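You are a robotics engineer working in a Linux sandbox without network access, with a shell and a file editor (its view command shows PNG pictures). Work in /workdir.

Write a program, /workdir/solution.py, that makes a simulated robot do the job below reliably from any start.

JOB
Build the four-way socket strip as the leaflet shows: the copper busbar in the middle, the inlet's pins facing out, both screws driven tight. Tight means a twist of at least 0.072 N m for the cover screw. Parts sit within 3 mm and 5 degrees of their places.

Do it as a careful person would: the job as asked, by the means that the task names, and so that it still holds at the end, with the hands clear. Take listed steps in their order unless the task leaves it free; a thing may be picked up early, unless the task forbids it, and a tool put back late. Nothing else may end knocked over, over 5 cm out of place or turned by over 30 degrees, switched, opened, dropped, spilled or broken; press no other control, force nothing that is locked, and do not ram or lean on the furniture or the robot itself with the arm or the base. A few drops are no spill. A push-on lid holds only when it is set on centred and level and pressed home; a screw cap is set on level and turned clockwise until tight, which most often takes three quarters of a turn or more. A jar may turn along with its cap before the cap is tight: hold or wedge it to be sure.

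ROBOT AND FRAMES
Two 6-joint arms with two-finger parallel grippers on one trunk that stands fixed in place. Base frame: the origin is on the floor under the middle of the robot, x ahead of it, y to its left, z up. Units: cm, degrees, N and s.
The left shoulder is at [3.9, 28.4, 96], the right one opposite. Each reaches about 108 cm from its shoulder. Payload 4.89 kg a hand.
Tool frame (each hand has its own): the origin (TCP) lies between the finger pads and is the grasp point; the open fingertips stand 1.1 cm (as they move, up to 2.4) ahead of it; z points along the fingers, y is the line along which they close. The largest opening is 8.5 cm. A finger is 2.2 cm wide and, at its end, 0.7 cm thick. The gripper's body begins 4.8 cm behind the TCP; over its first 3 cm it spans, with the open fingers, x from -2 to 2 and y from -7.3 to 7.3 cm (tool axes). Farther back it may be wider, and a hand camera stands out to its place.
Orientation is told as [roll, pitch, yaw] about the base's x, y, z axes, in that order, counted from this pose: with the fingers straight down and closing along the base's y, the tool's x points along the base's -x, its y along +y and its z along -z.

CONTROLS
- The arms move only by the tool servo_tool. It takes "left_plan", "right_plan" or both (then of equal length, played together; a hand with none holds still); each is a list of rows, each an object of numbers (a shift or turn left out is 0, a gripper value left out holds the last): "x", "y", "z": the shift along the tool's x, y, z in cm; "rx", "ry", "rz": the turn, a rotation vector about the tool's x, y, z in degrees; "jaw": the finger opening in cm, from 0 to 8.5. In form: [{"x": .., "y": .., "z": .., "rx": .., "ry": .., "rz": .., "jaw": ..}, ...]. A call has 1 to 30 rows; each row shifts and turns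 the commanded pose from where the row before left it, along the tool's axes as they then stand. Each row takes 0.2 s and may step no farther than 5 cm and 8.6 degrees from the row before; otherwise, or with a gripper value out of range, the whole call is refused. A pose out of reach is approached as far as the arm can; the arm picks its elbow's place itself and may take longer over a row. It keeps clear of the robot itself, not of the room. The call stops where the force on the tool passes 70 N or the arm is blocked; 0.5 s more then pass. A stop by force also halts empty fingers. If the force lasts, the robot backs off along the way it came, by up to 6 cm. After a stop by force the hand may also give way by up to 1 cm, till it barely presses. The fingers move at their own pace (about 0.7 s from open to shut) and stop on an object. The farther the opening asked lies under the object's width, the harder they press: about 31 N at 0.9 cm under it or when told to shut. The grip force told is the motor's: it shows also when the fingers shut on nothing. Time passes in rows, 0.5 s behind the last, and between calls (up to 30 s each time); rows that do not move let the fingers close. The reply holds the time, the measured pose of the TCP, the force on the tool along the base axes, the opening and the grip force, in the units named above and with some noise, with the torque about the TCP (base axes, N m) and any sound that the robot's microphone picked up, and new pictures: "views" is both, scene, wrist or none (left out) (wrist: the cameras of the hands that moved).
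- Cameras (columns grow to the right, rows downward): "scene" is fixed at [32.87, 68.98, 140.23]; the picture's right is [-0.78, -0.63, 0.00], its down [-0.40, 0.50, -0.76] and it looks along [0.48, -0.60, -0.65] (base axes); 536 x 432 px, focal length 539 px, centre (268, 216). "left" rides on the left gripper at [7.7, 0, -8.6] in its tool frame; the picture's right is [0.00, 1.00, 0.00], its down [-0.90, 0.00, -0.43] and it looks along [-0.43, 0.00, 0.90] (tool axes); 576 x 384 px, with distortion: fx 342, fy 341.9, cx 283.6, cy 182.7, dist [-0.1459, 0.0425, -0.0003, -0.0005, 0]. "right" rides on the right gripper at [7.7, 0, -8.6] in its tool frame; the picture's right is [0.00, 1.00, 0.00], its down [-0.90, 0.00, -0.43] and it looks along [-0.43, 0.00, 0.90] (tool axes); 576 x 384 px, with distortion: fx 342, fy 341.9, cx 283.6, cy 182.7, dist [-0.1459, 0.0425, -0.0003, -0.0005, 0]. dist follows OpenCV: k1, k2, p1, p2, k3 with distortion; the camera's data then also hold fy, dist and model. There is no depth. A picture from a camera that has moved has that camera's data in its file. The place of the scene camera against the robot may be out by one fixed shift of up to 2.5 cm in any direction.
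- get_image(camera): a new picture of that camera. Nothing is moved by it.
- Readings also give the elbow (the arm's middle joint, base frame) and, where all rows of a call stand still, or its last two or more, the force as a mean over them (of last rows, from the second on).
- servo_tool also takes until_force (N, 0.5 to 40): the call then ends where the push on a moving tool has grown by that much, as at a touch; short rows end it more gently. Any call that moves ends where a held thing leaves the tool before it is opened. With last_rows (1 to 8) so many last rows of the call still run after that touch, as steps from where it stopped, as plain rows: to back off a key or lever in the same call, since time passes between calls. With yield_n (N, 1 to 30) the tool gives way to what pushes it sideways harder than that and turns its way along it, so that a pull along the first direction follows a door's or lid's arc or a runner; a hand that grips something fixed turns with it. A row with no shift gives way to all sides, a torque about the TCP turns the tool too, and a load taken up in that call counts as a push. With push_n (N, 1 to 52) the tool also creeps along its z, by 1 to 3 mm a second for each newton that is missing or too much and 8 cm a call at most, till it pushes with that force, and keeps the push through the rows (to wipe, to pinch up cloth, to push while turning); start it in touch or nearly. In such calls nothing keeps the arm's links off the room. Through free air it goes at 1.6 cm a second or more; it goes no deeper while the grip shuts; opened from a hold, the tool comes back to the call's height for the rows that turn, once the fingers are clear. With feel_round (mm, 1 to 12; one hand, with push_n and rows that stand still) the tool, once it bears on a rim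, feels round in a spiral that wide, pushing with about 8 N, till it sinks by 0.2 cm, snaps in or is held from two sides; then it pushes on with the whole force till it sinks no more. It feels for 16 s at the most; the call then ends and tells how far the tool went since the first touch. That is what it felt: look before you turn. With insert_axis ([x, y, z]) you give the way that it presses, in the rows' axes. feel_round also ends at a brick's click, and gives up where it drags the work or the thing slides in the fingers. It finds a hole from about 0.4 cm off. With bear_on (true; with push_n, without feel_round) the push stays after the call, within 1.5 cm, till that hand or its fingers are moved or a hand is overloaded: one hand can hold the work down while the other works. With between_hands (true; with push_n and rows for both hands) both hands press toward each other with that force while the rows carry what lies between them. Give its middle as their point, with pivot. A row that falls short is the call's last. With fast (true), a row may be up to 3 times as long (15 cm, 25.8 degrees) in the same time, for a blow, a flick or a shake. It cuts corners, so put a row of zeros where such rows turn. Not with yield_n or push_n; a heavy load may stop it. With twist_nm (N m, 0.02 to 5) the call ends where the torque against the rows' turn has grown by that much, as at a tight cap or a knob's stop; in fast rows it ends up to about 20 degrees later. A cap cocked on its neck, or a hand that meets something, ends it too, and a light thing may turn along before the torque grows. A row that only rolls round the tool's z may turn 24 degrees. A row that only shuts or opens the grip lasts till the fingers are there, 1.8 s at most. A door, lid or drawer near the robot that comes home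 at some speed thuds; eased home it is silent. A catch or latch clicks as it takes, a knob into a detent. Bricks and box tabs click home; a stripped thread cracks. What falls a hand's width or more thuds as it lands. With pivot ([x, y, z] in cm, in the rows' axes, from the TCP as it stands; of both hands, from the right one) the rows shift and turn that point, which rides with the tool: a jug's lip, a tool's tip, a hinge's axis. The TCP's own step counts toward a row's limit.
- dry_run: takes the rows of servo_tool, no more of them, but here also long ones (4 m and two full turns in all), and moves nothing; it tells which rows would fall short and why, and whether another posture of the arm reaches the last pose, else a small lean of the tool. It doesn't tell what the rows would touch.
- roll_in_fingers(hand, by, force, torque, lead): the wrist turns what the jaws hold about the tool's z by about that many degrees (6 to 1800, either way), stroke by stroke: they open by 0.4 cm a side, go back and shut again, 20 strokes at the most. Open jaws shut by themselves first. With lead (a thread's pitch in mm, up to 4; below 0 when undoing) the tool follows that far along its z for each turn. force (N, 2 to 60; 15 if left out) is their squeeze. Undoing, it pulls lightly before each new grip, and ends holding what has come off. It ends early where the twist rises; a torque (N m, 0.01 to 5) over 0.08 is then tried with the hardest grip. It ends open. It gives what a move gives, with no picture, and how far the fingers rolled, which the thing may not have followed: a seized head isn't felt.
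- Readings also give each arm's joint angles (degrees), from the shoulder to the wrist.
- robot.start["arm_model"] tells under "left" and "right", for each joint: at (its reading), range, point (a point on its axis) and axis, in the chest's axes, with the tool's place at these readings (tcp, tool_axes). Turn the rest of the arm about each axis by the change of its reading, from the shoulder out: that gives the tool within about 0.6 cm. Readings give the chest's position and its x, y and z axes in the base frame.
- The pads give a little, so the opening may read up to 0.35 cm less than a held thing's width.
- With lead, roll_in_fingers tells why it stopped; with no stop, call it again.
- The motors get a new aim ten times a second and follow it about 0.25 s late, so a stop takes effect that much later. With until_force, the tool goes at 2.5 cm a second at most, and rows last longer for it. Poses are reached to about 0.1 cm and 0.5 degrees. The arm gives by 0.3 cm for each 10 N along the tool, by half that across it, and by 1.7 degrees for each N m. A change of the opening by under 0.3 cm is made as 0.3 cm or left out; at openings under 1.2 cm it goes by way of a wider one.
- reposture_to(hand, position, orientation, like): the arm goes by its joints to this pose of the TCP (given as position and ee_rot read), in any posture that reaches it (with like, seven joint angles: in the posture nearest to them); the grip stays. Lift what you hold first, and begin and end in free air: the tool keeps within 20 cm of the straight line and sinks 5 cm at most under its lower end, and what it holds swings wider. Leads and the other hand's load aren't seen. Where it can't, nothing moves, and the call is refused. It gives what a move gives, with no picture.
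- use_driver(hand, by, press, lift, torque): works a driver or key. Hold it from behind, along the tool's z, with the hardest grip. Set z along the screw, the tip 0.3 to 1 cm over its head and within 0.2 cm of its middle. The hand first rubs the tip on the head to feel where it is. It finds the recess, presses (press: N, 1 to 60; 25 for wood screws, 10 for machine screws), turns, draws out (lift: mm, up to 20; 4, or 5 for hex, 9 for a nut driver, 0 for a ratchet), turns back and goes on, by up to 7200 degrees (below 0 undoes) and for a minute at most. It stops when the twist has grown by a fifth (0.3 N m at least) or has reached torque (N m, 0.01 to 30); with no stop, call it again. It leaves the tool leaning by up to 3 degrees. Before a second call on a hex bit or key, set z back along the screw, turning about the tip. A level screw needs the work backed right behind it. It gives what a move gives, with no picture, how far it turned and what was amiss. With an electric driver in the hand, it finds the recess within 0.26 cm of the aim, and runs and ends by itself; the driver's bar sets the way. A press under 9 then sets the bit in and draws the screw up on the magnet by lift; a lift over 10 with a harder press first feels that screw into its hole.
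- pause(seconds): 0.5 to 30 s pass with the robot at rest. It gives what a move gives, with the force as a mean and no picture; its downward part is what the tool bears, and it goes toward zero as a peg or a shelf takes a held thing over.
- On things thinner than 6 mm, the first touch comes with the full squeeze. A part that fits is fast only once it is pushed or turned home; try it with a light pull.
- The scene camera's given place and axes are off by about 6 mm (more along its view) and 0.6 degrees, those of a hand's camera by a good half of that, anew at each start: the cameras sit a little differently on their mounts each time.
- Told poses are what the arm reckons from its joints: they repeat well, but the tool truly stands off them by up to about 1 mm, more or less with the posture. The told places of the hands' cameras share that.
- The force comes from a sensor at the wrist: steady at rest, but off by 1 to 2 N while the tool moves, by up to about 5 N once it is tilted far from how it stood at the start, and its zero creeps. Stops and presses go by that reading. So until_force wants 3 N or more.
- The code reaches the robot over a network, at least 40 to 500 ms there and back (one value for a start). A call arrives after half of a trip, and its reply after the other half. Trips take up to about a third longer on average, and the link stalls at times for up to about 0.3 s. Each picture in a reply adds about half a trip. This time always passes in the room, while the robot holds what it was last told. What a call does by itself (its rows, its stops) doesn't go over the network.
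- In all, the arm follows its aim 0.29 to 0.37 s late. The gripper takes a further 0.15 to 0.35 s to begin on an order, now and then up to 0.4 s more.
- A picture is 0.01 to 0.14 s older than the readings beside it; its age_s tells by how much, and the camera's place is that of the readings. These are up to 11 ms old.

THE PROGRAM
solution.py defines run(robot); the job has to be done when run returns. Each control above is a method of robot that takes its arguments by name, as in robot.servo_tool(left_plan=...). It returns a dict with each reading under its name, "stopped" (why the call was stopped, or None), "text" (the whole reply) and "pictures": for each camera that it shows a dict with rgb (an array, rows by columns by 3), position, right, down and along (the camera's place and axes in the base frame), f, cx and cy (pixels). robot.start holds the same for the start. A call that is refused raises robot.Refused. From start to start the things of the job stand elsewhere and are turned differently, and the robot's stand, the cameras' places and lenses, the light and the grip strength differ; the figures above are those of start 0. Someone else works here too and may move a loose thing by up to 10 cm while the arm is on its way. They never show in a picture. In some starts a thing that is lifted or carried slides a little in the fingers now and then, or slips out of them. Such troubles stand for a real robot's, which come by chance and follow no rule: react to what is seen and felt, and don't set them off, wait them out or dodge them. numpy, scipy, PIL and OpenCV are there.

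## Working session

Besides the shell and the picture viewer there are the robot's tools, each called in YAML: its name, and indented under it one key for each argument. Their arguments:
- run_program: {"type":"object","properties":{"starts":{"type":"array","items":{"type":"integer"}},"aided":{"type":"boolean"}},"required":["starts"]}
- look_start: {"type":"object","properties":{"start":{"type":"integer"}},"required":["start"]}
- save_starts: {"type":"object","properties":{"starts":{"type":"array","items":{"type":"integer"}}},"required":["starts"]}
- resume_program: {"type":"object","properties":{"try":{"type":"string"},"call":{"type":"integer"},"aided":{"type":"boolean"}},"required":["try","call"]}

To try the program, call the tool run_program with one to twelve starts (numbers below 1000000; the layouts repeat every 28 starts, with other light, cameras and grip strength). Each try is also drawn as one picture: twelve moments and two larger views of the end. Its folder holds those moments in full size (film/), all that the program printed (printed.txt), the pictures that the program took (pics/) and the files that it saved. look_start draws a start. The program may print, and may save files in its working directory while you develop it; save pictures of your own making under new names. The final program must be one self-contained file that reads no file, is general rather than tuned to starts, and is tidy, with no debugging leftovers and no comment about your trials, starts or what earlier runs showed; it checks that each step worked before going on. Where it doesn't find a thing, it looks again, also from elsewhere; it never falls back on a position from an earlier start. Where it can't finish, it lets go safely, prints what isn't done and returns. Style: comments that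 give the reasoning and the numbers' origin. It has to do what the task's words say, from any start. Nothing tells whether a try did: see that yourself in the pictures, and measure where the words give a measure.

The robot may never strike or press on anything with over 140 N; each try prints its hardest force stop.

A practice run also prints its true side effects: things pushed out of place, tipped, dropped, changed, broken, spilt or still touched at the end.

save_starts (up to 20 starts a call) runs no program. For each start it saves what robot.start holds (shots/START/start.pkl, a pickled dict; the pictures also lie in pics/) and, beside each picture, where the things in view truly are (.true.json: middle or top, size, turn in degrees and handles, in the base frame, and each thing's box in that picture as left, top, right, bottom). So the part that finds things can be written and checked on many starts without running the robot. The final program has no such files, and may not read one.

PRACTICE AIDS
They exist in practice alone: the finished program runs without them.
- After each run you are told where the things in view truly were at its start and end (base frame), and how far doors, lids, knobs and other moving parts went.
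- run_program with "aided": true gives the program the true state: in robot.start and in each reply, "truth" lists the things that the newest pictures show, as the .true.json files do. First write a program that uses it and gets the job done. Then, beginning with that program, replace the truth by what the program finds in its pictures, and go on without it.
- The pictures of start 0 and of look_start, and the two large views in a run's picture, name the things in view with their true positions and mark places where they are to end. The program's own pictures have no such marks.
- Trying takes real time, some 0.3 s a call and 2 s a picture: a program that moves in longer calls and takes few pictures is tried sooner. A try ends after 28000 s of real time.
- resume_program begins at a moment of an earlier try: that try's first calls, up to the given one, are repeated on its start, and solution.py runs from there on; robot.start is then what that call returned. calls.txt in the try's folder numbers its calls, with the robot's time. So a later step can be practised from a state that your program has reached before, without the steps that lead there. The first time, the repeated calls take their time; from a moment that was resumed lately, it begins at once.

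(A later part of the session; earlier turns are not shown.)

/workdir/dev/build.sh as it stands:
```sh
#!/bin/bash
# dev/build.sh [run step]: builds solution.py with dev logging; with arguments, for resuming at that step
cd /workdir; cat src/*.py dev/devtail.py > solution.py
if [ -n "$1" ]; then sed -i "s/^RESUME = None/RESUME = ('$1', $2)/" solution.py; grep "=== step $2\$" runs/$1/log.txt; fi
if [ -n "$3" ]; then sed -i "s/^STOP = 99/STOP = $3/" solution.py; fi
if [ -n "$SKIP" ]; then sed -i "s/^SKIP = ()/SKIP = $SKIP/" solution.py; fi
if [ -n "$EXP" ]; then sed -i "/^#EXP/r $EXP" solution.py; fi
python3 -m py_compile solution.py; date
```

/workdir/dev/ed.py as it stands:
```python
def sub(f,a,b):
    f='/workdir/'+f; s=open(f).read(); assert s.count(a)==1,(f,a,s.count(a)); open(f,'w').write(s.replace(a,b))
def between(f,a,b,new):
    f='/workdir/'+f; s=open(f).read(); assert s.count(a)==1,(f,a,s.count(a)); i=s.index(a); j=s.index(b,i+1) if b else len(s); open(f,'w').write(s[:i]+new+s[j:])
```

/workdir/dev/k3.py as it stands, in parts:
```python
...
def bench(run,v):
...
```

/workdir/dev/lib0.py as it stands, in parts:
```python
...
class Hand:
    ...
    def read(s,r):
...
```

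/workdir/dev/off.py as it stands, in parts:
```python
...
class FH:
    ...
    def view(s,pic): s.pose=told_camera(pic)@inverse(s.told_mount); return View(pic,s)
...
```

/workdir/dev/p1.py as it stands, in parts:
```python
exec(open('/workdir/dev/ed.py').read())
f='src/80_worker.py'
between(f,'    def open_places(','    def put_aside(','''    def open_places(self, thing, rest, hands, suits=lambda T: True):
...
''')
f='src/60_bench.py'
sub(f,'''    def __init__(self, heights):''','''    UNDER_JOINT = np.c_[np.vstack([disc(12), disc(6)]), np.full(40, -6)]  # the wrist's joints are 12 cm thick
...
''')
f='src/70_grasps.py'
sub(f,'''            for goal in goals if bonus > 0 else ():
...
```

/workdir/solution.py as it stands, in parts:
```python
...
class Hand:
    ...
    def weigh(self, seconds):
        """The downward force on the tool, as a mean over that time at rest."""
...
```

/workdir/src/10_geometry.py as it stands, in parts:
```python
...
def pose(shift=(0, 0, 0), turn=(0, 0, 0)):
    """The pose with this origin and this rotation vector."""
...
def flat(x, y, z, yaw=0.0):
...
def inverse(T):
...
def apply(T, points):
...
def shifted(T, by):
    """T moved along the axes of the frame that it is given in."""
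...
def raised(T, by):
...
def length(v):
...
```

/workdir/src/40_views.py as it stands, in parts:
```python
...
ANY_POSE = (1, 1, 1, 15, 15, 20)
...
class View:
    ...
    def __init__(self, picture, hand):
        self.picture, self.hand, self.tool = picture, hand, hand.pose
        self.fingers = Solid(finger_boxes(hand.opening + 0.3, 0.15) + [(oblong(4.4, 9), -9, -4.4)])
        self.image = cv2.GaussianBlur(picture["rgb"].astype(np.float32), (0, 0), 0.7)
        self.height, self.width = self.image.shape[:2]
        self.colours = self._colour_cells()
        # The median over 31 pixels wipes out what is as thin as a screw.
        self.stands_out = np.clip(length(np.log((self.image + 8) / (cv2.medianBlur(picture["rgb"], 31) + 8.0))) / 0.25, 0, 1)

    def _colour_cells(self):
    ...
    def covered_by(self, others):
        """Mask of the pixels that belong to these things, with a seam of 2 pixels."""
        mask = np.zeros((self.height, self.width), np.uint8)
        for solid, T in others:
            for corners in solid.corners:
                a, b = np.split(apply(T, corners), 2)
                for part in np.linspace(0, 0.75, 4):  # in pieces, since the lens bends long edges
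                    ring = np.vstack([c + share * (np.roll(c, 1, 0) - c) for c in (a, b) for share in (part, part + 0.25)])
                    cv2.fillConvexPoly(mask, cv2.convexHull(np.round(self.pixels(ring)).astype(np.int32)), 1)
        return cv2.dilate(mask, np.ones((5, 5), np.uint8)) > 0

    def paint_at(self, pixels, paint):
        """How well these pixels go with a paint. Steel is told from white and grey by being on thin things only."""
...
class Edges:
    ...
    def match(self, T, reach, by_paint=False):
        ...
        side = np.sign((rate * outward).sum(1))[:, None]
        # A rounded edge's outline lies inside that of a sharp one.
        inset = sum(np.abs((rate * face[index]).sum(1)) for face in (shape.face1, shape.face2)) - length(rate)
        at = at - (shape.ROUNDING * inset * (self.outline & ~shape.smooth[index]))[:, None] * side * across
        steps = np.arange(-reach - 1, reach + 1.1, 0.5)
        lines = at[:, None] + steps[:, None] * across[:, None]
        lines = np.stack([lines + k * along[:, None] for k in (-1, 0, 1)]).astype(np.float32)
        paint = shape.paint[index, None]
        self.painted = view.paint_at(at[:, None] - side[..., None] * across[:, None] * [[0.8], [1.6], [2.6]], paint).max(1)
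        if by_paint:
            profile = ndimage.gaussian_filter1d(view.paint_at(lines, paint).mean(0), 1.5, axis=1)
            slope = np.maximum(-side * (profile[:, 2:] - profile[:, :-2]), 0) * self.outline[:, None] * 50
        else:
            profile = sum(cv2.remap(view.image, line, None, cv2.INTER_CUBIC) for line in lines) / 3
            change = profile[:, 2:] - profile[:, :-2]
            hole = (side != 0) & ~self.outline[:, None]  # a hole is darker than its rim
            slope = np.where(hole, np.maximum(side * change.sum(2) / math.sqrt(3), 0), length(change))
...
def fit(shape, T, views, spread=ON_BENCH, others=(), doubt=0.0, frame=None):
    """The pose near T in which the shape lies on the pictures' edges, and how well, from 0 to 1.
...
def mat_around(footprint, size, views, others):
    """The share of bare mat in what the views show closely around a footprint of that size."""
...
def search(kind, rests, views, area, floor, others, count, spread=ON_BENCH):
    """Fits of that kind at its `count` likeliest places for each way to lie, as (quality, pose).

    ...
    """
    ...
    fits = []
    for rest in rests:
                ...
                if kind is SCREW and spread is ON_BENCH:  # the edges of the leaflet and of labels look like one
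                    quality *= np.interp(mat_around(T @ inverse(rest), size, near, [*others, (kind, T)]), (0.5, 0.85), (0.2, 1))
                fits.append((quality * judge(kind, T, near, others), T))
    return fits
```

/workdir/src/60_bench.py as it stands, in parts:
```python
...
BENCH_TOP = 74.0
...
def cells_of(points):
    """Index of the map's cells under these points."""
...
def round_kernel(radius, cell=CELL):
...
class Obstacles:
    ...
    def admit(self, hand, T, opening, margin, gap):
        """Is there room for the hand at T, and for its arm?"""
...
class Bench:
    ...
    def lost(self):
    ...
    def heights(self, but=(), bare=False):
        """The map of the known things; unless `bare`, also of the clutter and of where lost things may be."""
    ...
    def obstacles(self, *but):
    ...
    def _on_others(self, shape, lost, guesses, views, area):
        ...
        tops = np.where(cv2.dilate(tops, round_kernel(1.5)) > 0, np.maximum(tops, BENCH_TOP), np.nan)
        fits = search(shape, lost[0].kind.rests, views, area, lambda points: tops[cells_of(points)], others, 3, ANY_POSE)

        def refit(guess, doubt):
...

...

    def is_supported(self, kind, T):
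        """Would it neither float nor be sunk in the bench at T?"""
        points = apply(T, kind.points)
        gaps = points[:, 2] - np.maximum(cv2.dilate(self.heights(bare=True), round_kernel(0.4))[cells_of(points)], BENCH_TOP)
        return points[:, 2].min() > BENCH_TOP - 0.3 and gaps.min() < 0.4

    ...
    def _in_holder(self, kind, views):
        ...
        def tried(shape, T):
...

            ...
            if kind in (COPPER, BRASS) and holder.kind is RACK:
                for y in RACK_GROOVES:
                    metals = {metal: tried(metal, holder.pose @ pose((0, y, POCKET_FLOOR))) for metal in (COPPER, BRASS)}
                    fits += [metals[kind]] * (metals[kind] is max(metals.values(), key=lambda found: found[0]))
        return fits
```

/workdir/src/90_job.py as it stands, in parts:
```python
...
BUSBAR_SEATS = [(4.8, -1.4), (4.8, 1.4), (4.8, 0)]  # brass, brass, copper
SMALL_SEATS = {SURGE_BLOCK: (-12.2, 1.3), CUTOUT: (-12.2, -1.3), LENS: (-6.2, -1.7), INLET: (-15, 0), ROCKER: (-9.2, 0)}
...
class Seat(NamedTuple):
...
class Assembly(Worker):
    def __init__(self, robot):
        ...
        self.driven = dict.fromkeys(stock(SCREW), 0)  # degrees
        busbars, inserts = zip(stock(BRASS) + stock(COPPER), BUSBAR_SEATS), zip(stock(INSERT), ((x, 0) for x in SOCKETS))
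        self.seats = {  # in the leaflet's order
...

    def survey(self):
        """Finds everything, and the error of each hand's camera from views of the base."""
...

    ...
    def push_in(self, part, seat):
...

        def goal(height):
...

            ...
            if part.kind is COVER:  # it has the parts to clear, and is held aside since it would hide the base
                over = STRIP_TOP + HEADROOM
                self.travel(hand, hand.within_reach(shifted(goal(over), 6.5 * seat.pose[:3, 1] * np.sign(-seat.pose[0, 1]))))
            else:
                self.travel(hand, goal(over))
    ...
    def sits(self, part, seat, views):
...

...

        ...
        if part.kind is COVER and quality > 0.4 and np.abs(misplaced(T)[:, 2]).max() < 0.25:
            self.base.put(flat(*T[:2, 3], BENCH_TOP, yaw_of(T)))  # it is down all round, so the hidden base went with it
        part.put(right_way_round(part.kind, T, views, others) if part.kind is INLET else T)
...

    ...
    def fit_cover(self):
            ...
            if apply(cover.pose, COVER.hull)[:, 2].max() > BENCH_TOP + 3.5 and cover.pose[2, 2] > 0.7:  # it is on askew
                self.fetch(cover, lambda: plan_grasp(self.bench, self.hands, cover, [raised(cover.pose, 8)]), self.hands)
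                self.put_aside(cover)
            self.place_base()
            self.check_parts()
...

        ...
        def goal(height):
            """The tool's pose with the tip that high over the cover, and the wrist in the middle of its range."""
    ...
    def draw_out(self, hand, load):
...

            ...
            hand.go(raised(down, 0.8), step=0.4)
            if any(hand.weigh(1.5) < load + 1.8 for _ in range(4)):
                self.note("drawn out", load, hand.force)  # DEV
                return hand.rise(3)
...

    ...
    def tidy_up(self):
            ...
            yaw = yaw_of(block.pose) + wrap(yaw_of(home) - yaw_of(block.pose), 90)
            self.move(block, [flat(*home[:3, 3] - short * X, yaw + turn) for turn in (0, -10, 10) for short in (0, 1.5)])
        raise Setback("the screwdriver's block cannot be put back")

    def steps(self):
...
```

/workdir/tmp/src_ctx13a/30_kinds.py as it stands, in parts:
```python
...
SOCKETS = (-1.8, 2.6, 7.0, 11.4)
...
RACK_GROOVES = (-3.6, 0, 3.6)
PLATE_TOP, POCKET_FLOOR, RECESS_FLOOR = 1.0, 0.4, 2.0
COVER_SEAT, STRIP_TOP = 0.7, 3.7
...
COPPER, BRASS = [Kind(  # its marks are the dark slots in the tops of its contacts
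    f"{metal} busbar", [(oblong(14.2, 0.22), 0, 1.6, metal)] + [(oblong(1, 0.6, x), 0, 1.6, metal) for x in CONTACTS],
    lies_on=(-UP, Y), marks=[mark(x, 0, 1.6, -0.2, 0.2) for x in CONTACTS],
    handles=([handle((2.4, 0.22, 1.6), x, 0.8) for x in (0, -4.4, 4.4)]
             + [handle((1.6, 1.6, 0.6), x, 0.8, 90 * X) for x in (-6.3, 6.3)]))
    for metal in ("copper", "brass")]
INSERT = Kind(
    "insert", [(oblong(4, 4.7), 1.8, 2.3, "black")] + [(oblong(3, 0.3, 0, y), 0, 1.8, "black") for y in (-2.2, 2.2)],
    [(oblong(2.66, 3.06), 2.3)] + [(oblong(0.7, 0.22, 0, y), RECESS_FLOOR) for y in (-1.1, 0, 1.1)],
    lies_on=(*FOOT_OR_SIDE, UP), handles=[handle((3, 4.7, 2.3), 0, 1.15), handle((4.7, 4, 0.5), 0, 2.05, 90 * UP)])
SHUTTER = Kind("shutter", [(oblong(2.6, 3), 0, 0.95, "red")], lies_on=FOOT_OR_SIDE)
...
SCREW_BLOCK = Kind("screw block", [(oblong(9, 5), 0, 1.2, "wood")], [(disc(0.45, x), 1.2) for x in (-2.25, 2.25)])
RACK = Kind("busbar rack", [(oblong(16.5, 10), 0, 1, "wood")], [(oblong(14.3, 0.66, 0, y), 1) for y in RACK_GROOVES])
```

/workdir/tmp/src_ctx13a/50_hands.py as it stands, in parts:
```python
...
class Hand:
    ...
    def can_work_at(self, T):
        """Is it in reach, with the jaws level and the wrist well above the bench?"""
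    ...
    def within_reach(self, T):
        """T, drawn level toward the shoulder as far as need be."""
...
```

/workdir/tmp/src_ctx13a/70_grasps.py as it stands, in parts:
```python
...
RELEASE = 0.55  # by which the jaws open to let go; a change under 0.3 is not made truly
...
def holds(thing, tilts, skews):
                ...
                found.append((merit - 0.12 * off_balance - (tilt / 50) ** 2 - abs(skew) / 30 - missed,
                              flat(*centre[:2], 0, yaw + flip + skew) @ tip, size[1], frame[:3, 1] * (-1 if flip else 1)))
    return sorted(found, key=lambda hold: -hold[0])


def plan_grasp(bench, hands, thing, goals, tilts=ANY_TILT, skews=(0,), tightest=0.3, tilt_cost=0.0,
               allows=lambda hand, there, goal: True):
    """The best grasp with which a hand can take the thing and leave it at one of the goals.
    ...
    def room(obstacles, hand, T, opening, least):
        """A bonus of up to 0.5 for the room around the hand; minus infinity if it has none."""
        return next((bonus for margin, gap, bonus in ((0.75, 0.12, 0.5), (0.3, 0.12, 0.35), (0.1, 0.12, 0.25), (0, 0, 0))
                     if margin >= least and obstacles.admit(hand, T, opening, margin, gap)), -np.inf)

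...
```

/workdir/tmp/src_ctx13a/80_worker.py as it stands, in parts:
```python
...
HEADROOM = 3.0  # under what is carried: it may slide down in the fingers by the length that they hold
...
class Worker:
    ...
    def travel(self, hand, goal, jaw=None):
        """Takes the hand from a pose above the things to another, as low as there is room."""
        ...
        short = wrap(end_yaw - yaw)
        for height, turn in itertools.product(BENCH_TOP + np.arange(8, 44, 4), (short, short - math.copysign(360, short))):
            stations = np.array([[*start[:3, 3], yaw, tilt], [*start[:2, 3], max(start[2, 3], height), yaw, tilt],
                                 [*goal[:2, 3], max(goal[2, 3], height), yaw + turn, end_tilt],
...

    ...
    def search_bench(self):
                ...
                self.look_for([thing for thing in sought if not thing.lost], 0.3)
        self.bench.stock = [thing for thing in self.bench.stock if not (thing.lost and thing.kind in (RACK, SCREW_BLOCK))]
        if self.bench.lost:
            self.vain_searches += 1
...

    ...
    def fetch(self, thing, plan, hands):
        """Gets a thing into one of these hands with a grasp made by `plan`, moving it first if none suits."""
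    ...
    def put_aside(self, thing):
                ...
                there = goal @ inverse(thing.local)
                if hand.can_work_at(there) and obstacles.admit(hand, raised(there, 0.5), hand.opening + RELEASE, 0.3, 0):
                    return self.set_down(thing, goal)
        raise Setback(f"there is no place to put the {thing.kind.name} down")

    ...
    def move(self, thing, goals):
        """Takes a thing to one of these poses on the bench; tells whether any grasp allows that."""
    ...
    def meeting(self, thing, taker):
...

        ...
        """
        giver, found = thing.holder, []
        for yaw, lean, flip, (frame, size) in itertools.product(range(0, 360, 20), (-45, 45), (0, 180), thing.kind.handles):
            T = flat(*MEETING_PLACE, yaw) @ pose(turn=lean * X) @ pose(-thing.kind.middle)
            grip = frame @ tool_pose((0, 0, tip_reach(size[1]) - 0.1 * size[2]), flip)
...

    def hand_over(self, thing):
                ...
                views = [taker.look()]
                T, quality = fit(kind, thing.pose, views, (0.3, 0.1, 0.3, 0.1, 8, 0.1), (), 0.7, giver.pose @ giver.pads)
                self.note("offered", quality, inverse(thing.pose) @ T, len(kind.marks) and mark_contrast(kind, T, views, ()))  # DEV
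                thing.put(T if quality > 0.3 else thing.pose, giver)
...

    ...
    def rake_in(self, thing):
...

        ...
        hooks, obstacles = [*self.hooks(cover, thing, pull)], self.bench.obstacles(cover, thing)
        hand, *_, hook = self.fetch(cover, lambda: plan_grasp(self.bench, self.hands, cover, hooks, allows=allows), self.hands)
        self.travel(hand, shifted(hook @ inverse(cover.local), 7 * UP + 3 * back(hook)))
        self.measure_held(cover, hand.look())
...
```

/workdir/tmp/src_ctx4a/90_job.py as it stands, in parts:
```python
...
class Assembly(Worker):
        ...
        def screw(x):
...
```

```bash
cd /workdir; cat > /tmp/e.py <<'E'
exec(open('/workdir/dev/ed.py').read())
V,B,G,W,J=('src/'+n+'.py' for n in ('40_views','60_bench','70_grasps','80_worker','90_job'))
sub(V,'''        # The median over 31 pixels wipes out what is as thin as a screw.
        self.stands_out = np.clip(length(np.log((self.image + 8) / (cv2.medianBlur(picture["rgb"], 31) + 8.0))) / 0.25, 0, 1)
''','''        background = cv2.medianBlur(picture["rgb"], 31)  # wipes out what is as thin as a screw
        self.stands_out = np.clip(length(np.log((self.image + 8) / (background + 8.0))) / 0.25, 0, 1)
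''')
sub(V,'''                    ring = np.vstack([c + share * (np.roll(c, 1, 0) - c) for c in (a, b) for share in (part, part + 0.25)])
''','''                    ring = np.vstack([c + share * (np.roll(c, 1, 0) - c)
                                      for c in (a, b) for share in (part, part + 0.25)])
''')
sub(V,'''        self.painted = view.paint_at(at[:, None] - side[..., None] * across[:, None] * [[0.8], [1.6], [2.6]], paint).max(1)
''','''        just_inside = at[:, None] - side[..., None] * across[:, None] * [[0.8], [1.6], [2.6]]
        self.painted = view.paint_at(just_inside, paint).max(1)
''')
sub(V,'''                    quality *= np.interp(mat_around(T @ inverse(rest), size, near, [*others, (kind, T)]), (0.5, 0.85), (0.2, 1))
''','''                    bare = mat_around(T @ inverse(rest), size, near, [*others, (kind, T)])
                    quality *= np.interp(bare, (0.5, 0.85), (0.2, 1))
''')
sub(B,'''        fits = search(shape, lost[0].kind.rests, views, area, lambda points: tops[cells_of(points)], others, 3, ANY_POSE)
''','''        fits = search(shape, lost[0].kind.rests, views, area, lambda at: tops[cells_of(at)], others, 3, ANY_POSE)
''')
sub(B,'''        points = apply(T, kind.points)
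        gaps = points[:, 2] - np.maximum(cv2.dilate(self.heights(bare=True), round_kernel(0.4))[cells_of(points)], BENCH_TOP)
''','''        points, tops = apply(T, kind.points), cv2.dilate(self.heights(bare=True), round_kernel(0.4))
        gaps = points[:, 2] - np.maximum(tops[cells_of(points)], BENCH_TOP)
''')
sub(B,'''                for y in RACK_GROOVES:
                    metals = {metal: tried(metal, holder.pose @ pose((0, y, POCKET_FLOOR))) for metal in (COPPER, BRASS)}
''','''                for groove in (holder.pose @ pose((0, y, POCKET_FLOOR)) for y in RACK_GROOVES):
                    metals = {metal: tried(metal, groove) for metal in (COPPER, BRASS)}
''')
sub(G,'''                              flat(*centre[:2], 0, yaw + flip + skew) @ tip, size[1], frame[:3, 1] * (-1 if flip else 1)))
''','''                              flat(*centre[:2], 0, yaw + flip + skew) @ tip, size[1],
                              frame[:3, 1] * (-1 if flip else 1)))
''')
sub(G,'''        return next((bonus for margin, gap, bonus in ((0.75, 0.12, 0.5), (0.3, 0.12, 0.35), (0.1, 0.12, 0.25), (0, 0, 0))
''','''        grades = (0.75, 0.12, 0.5), (0.3, 0.12, 0.35), (0.1, 0.12, 0.25), (0, 0, 0)
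        return next((bonus for margin, gap, bonus in grades
''')
sub(W,'''        for height, turn in itertools.product(BENCH_TOP + np.arange(8, 44, 4), (short, short - math.copysign(360, short))):
''','''        turns = short, short - math.copysign(360, short)
        for height, turn in itertools.product(BENCH_TOP + np.arange(8, 44, 4), turns):
''')
sub(W,'''        self.bench.stock = [thing for thing in self.bench.stock if not (thing.lost and thing.kind in (RACK, SCREW_BLOCK))]
''','''        self.bench.stock = [thing for thing in self.bench.stock  # the job can be done without those two
                            if not (thing.lost and thing.kind in (RACK, SCREW_BLOCK))]
''')
sub(W,'''                if hand.can_work_at(there) and obstacles.admit(hand, raised(there, 0.5), hand.opening + RELEASE, 0.3, 0):
''','''                if (hand.can_work_at(there)
                        and obstacles.admit(hand, raised(there, 0.5), hand.opening + RELEASE, 0.3, 0)):
''')
sub(W,'''        giver, found = thing.holder, []
        for yaw, lean, flip, (frame, size) in itertools.product(range(0, 360, 20), (-45, 45), (0, 180), thing.kind.handles):
''','''        giver, handles, found = thing.holder, thing.kind.handles, []
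        for yaw, lean, flip, (frame, size) in itertools.product(range(0, 360, 20), (-45, 45), (0, 180), handles):
''')
sub(W,'''                T, quality = fit(kind, thing.pose, views, (0.3, 0.1, 0.3, 0.1, 8, 0.1), (), 0.7, giver.pose @ giver.pads)
''','''                spread = 0.3, 0.1, 0.3, 0.1, 8, 0.1  # it may have shifted and swung between the pads
                T, quality = fit(kind, thing.pose, views, spread, (), 0.7, giver.pose @ giver.pads)
''')
sub(W,'''        hand, *_, hook = self.fetch(cover, lambda: plan_grasp(self.bench, self.hands, cover, hooks, allows=allows), self.hands)
''','''        plan = functools.partial(plan_grasp, self.bench, self.hands, cover, hooks, allows=allows)
        hand, *_, hook = self.fetch(cover, plan, self.hands)
''')
between(J,'''        busbars, inserts = zip(stock(BRASS)''','''    def survey(self):''','''        busbars = zip(stock(BRASS) + stock(COPPER), BUSBAR_SEATS)
        inserts = zip(stock(INSERT), ((x, 0) for x in SOCKETS))
        shutters = zip(stock(SHUTTER), stock(INSERT))
        small_parts = ((stock(kind)[0], place) for kind, place in SMALL_SEATS.items())
        self.seats = {  # in the leaflet's order
            **{part: Seat(self.base, pose((*place, POCKET_FLOOR)), 0.7) for part, place in [*busbars, *inserts]},
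            **{part: Seat(insert, pose((0, 0, RECESS_FLOOR)), 0.3) for part, insert in shutters},
            **{part: Seat(self.base, pose((*place, POCKET_FLOOR)), 0.7) for part, place in small_parts}}

''')
sub(J,'''                over = STRIP_TOP + HEADROOM
                self.travel(hand, hand.within_reach(shifted(goal(over), 6.5 * seat.pose[:3, 1] * np.sign(-seat.pose[0, 1]))))
''','''                over, aside = STRIP_TOP + HEADROOM, 6.5 * seat.pose[:3, 1] * np.sign(-seat.pose[0, 1])
                self.travel(hand, hand.within_reach(shifted(goal(over), aside)))
''')
sub(J,'''  # it is down all round, so the hidden base went with it''','''  # down all round, so the hidden base went along''')
sub(J,'''                self.fetch(cover, lambda: plan_grasp(self.bench, self.hands, cover, [raised(cover.pose, 8)]), self.hands)
''','''                self.fetch(cover, lambda: plan_grasp(self.bench, self.hands, cover, [raised(cover.pose, 8)]),
                           self.hands)
''')
sub(J,'''            self.move(block, [flat(*home[:3, 3] - short * X, yaw + turn) for turn in (0, -10, 10) for short in (0, 1.5)])
''','''            self.move(block, [flat(*home[:3, 3] - short * X, yaw + turn)
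                              for turn in (0, -10, 10) for short in (0, 1.5)])
''')
E
python3 /tmp/e.py; dev/final.sh; sleep 420; cat tmp/o1.txt tmp/o2.txt
```

```text
2075 lines; longest 120 ; over 120: []
once: ['run']
['self.note(robot.start)', 'return self.note(getattr(self.robot, control)(**arguments))']
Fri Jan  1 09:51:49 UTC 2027
050_start0 76s [] [] weakest insert 0.45 driver [np.float64(0.52)]
050_start20 72s [] [] weakest insert 0.47 driver [np.float64(0.56)]
050_start26 72s [] [] weakest screw block 0.42 driver [np.float64(0.49)]
051_start36 69s [] [] weakest screwdriver 0.45 driver [np.float64(0.45)]
051_start39 66s [] [] weakest screw 0.37 driver [np.float64(0.5)]
051_start47 66s [] [] weakest insert 0.5 driver [np.float64(0.58)]
050_start10 77s [] [] weakest cutout 0.49 driver [np.float64(0.54)]
050_start24 74s [] [] weakest screwdriver 0.42 driver [np.float64(0.42)]
050_start8 74s [] [] weakest rocker 0.41 driver [np.float64(0.46)]
051_start38 64s [] [] weakest rocker 0.36 driver [np.float64(0.43)]
051_start42 63s [] [] weakest screw 0.44 driver [np.float64(0.55)]
058_start54 64s [] [] weakest screwdriver 0.45 driver [np.float64(0.45)]
051_start56 63s [] [] weakest insert 0.42 driver [np.float64(0.54)]
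```

```bash
cd /workdir; cp -r src tmp/src_ctx13b; SKIP="range(1,17)" dev/build.sh "" "" 99
```

```text
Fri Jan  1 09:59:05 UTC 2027
```

run_program:
  starts: [86]
  aided: true

```text
start 86: the program ran to its end; ended at 1053 s after 245 calls; force stops 0; side effects: none; picture: runs/065_start86/film.png
truly, at the start (base frame, cm): strip base middle [79.6, -9.8, 75.7], turned -89.0 degrees; brass busbar middle [64.2, 24.4, 74.8], turned 78.0 degrees; copper busbar middle [100.5, 10.6, 74.8], turned 93.0 degrees; brass busbar middle [73.8, 24.0, 75.2], turned -90.0 degrees; socket insert middle [85.3, 38.8, 75.1], turned 74.0 degrees; safety shutter middle [69.9, -9.5, 74.5], turned -141.0 degrees; socket insert middle [71.7, 41.0, 75.1], turned -94.0 degrees; safety shutter middle [67.5, -48.4, 74.5], turned 135.0 degrees; socket insert middle [81.8, 10.8, 75.1], turned 124.0 degrees; safety shutter middle [68.0, 3.9, 74.5], turned 72.0 degrees; socket insert middle [97.5, 25.6, 75.1], turned -25.0 degrees; safety shutter middle [82.0, -35.9, 74.5], turned -107.0 degrees; power inlet middle [69.6, -17.7, 75.2], turned -126.0 degrees; overload cutout middle [66.8, -32.3, 75.8], turned -111.0 degrees; surge block middle [65.8, -26.0, 75.1], turned 146.0 degrees; rocker unit middle [79.1, -41.1, 75.9], turned 89.0 degrees
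truly, at the end (base frame, cm): strip base middle [78.9, -9.9, 75.7], turned -90.0 degrees; copper busbar middle [100.5, 10.6, 74.8], turned 93.0 degrees; brass busbar middle [73.8, 24.0, 75.2], turned -90.0 degrees; socket insert middle [85.3, 38.8, 75.1], turned 74.0 degrees; safety shutter middle [69.9, -9.5, 74.5], turned -141.0 degrees; safety shutter middle [67.5, -48.4, 74.5], turned 135.0 degrees; socket insert middle [81.8, 10.8, 75.1], turned 124.0 degrees; safety shutter middle [68.0, 3.9, 74.5], turned 72.0 degrees; socket insert middle [97.5, 25.6, 75.1], turned -25.0 degrees; safety shutter middle [82.0, -35.9, 74.5], turned -107.0 degrees; power inlet middle [69.6, -17.7, 75.2], turned -126.0 degrees; overload cutout middle [66.8, -32.3, 75.8], turned -111.0 degrees; surge block middle [65.8, -26.0, 75.1], turned 146.0 degrees; rocker unit middle [79.1, -41.1, 75.9], turned 89.0 degrees; pilot lens middle [67.1, -21.6, 75.8], turned -63.0 degrees; strip cover middle [79.0, -9.9, 76.2], turned -90.0 degrees
A screw is tight: it resists 0.13 N m after 5.4 turns.
A screw is tight: it resists 0.13 N m after 6.0 turns.
The strip is built, and the screwdriver is back in its block.
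end 1053.1 245 49
```

```bash
cd /workdir; grep -v TRUTH runs/065_start86/log.txt | grep "rubbed\|drawn\|inspect\|SETB\|touch gap\|drove" | cut -c1-160; tail -n +7 tmp/o1.txt; tail -n +8 tmp/o2.txt
```

```text
197s c61 p22 touch gap -0.02 [0.07 0.01 -0.01 | -0.0 -0.0 0.0] [-0.6, -0.7, 0.7]
202s c62 p22 rubbed [79.69 -14.00 77.65 | -117.0 116.0 20.5] [-1.1, -1.9, 2.9]
207s c63 p22 rubbed [79.74 -13.97 77.59 | -117.0 116.0 20.5] [1.9, -1.6, 1.6]
225s c71 p25 inspect cover 0.84 [0.00 0.00 -0.05 | 0.4 -0.1 0.0] True 0.84 0.84
285s c97 p29 touch gap 0.03 [-0.01 0.04 -0.02 | -0.1 0.2 0.0] [0.9, -0.4, 2.1]
383s c137 p36 touch gap -0.06 [0.02 -0.05 0.06 | 0.1 -0.2 0.2] [-0.9, -0.4, 1.0]
504s c167 p41 drove 0.00 0.90 2.24
507s c169 p41 drawn out 0.30 [0.0, -0.6, -1.3]
587s c181 p42 drove 803.00 0.77 2.24
650s c182 p42 drove 830.00 0.81 2.24
696s c183 p42 drove 304.00 0.89 2.24
714s c184 p42 drove 3.00 0.89 2.24
717s c186 p42 drawn out 0.30 [-0.1, -0.6, -1.0]
753s c199 p43 drove 3.00 -0.04 2.24
756s c201 p43 drawn out -0.10 [0.0, -0.4, -0.8]
838s c214 p44 drove 501.00 0.94 2.24
894s c215 p44 drove 722.00 0.63 2.24
948s c216 p44 drove 713.00 0.46 2.24
971s c217 p44 drove 219.00 -0.10 2.24
982s c218 p44 drove 3.00 -0.10 2.24
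985s c220 p44 drawn out 0.50 [-0.6, -0.3, -1.3]
1009s c232 p46 touch gap 4.24 [-0.11 -0.03 -4.24 | 0.0 0.1 0.1] [0.1, -0.7, 1.1]
1045s c242 p49 inspect screwdriver 0.51 [-0.08 -0.05 0.04 | -0.7 1.3 -0.3] True 0.47 0.51
051_start55 68s [] [] weakest rocker 0.47 driver [np.float64(0.54)]
051_start62 67s [] [] weakest screw block 0.43 driver [np.float64(0.49)]
051_start76 84s [] [] weakest inlet 0.35 driver [np.float64(0.57)]
058_start111 102s [] [] weakest screw 0.45 driver [np.float64(0.56)]
058_start84 65s [] [] weakest copper busbar 0.53 driver [np.float64(0.54)]
058_start86 73s [] [] weakest screw block 0.45 driver [np.float64(0.47)]
058_start89 68s [] [] weakest rocker 0.47 driver [np.float64(0.52)]
059_start93 70s [] [] weakest screw block 0.4 driver [np.float64(0.5)]
051_start73 67s [] [] weakest screw 0.46 driver [np.float64(0.5)]
058_start100 87s [] [] weakest rocker 0.39 driver [np.float64(0.55)]
059_start81 100s [] [] weakest screw block 0.35 driver [np.float64(0.55)]
058_start85 68s [] [] weakest insert 0.49 driver [np.float64(0.65)]
058_start87 62s [] [] weakest screw block 0.39 driver [np.float64(0.56)]
058_start91 71s [] [] weakest insert 0.44 driver [np.float64(0.57)]
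059_start99 73s [] [('screw', np.float64(0.7), np.float64(0.3))] weakest screw 0.3 driver [np.float64(0.53)]
```

```bash
cd /workdir; grep -B3 "drove 0.00" runs/065_start86/log.txt | cut -c1-200; cat > /tmp/e.py <<'E'
exec(open('/workdir/dev/ed.py').read())
sub('src/90_job.py','''            if any(hand.weigh(1.5) < load + 1.8 for _ in range(4)):
''','''            if any(hand.weigh(1.5) < load + 2.4 for _ in range(4)):  # the sensor reads 1 N more after a move up
''')
E
python3 /tmp/e.py; dev/final.sh; cp solution.py tmp/final_v1.py; rm -rf tmp/src_ctx13b; cp -r src tmp/src_ctx13b
```

```text
440s c159 p41 head touched 0.47
504s c167 p41    >> turned: 0.0
504s c167 p41    >> stopped: the bit has found no recess
504s c167 p41 drove 0.00 0.90 2.24
2075 lines; longest 120 ; over 120: []
once: ['run']
['self.note(robot.start)', 'return self.note(getattr(self.robot, control)(**arguments))']
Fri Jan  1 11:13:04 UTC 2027
```

run_program:
  starts: [200]

```text
start 200: the program ran to its end; ended at 2182 s after 685 calls; force stops 0; side effects: none; picture: runs/066_start200/film.png
truly, at the start (base frame, cm): strip base middle [72.0, -17.7, 75.7], turned -91.0 degrees; brass busbar middle [59.0, 19.2, 74.8], turned 94.0 degrees; copper busbar middle [73.5, 12.9, 75.2], turned -89.0 degrees; brass busbar middle [69.9, 12.8, 75.2], turned -89.0 degrees; socket insert middle [83.6, 5.1, 75.1], turned 29.0 degrees; safety shutter middle [58.8, -17.6, 74.5], turned -25.0 degrees; socket insert middle [83.7, 16.3, 75.1], turned 0.0 degrees; safety shutter middle [64.3, -9.9, 74.5], turned 69.0 degrees; socket insert middle [68.3, 31.3, 75.1], turned -155.0 degrees; safety shutter middle [95.3, -41.7, 74.5], turned -58.0 degrees; socket insert middle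 [90.1, 17.6, 75.1], turned -88.0 degrees; safety shutter middle [62.9, -36.2, 74.5], turned -95.0 degrees; power inlet middle [64.4, -27.0, 75.2], turned 178.0 degrees; overload cutout middle [67.1, -39.6, 75.8], turned -146.0 degrees; surge block middle [77.5, -54.8, 75.1], turned 4.0 degrees; rocker unit middle [67.4, -50.8, 75.9], turned 101.0 degrees
truly, at the end (base frame, cm): strip base middle [72.1, -17.8, 75.7], turned -92.0 degrees; overload cutout middle [71.1, -5.6, 76.2], turned -92.0 degrees; rocker unit middle [72.3, -8.7, 76.3], turned 88.0 degrees; strip cover middle [72.0, -17.8, 76.2], turned -92.0 degrees; cover screw middle [71.6, -32.5, 76.9], turned 91.0 degrees; cover screw middle [72.2, -11.6, 76.9], turned -106.0 degrees
Setback in setting a screw in: the screw does not sit as it should
A screw is tight: it resists 0.13 N m after 6.3 turns.
A screw is tight: it resists 0.13 N m after 6.6 turns.
The strip is built, and the screwdriver is back in its block.
```

View /workdir/runs/066_start200/film.png

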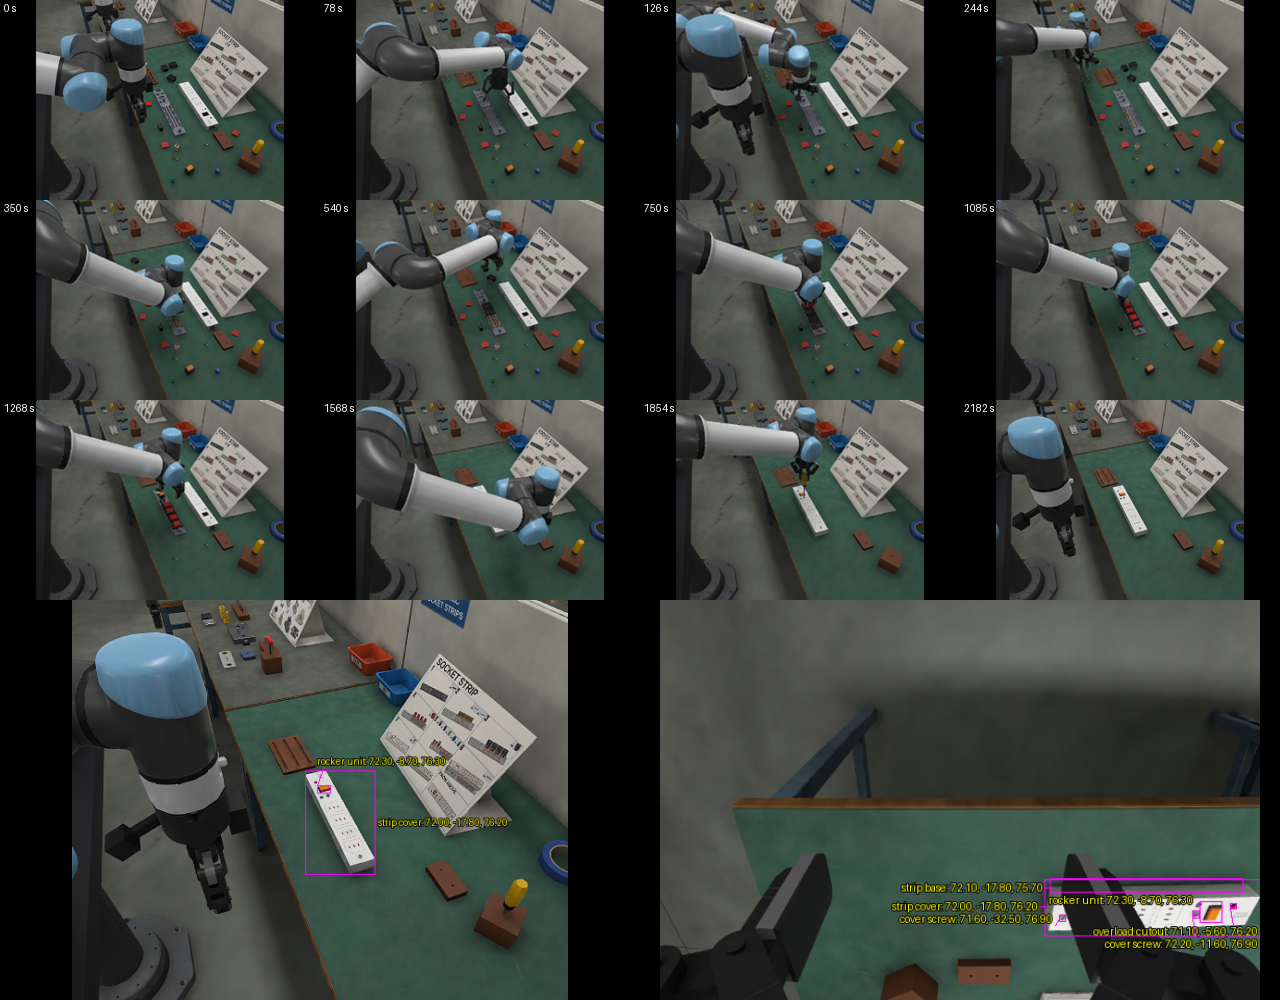

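```bash
cd /workdir; cmp solution.py tmp/final_v1.py && echo same; ls runs/066_start200 runs/066_start200/film; ls runs/066_start200/pics | tail -8; ls runs/066_start200/pics | wc -l; df -h /workdir | tail -1
```

```text
same
runs/066_start200:
calls.txt
film
film.png
pics
printed.txt
solution.py

runs/066_start200/film:
00_0s.png
01_78s.png
02_126s.png
03_244s.png
04_350s.png
05_540s.png
06_750s.png
07_1085s.png
08_1268s.png
09_1568s.png
10_1854s.png
11_2182s.png
729_right.json
729_right.png
739_right.json
739_right.png
741_right.json
741_right.png
743_right.json
743_right.png
336
/dev/vda        252G  9.6G   72G  12% /
```

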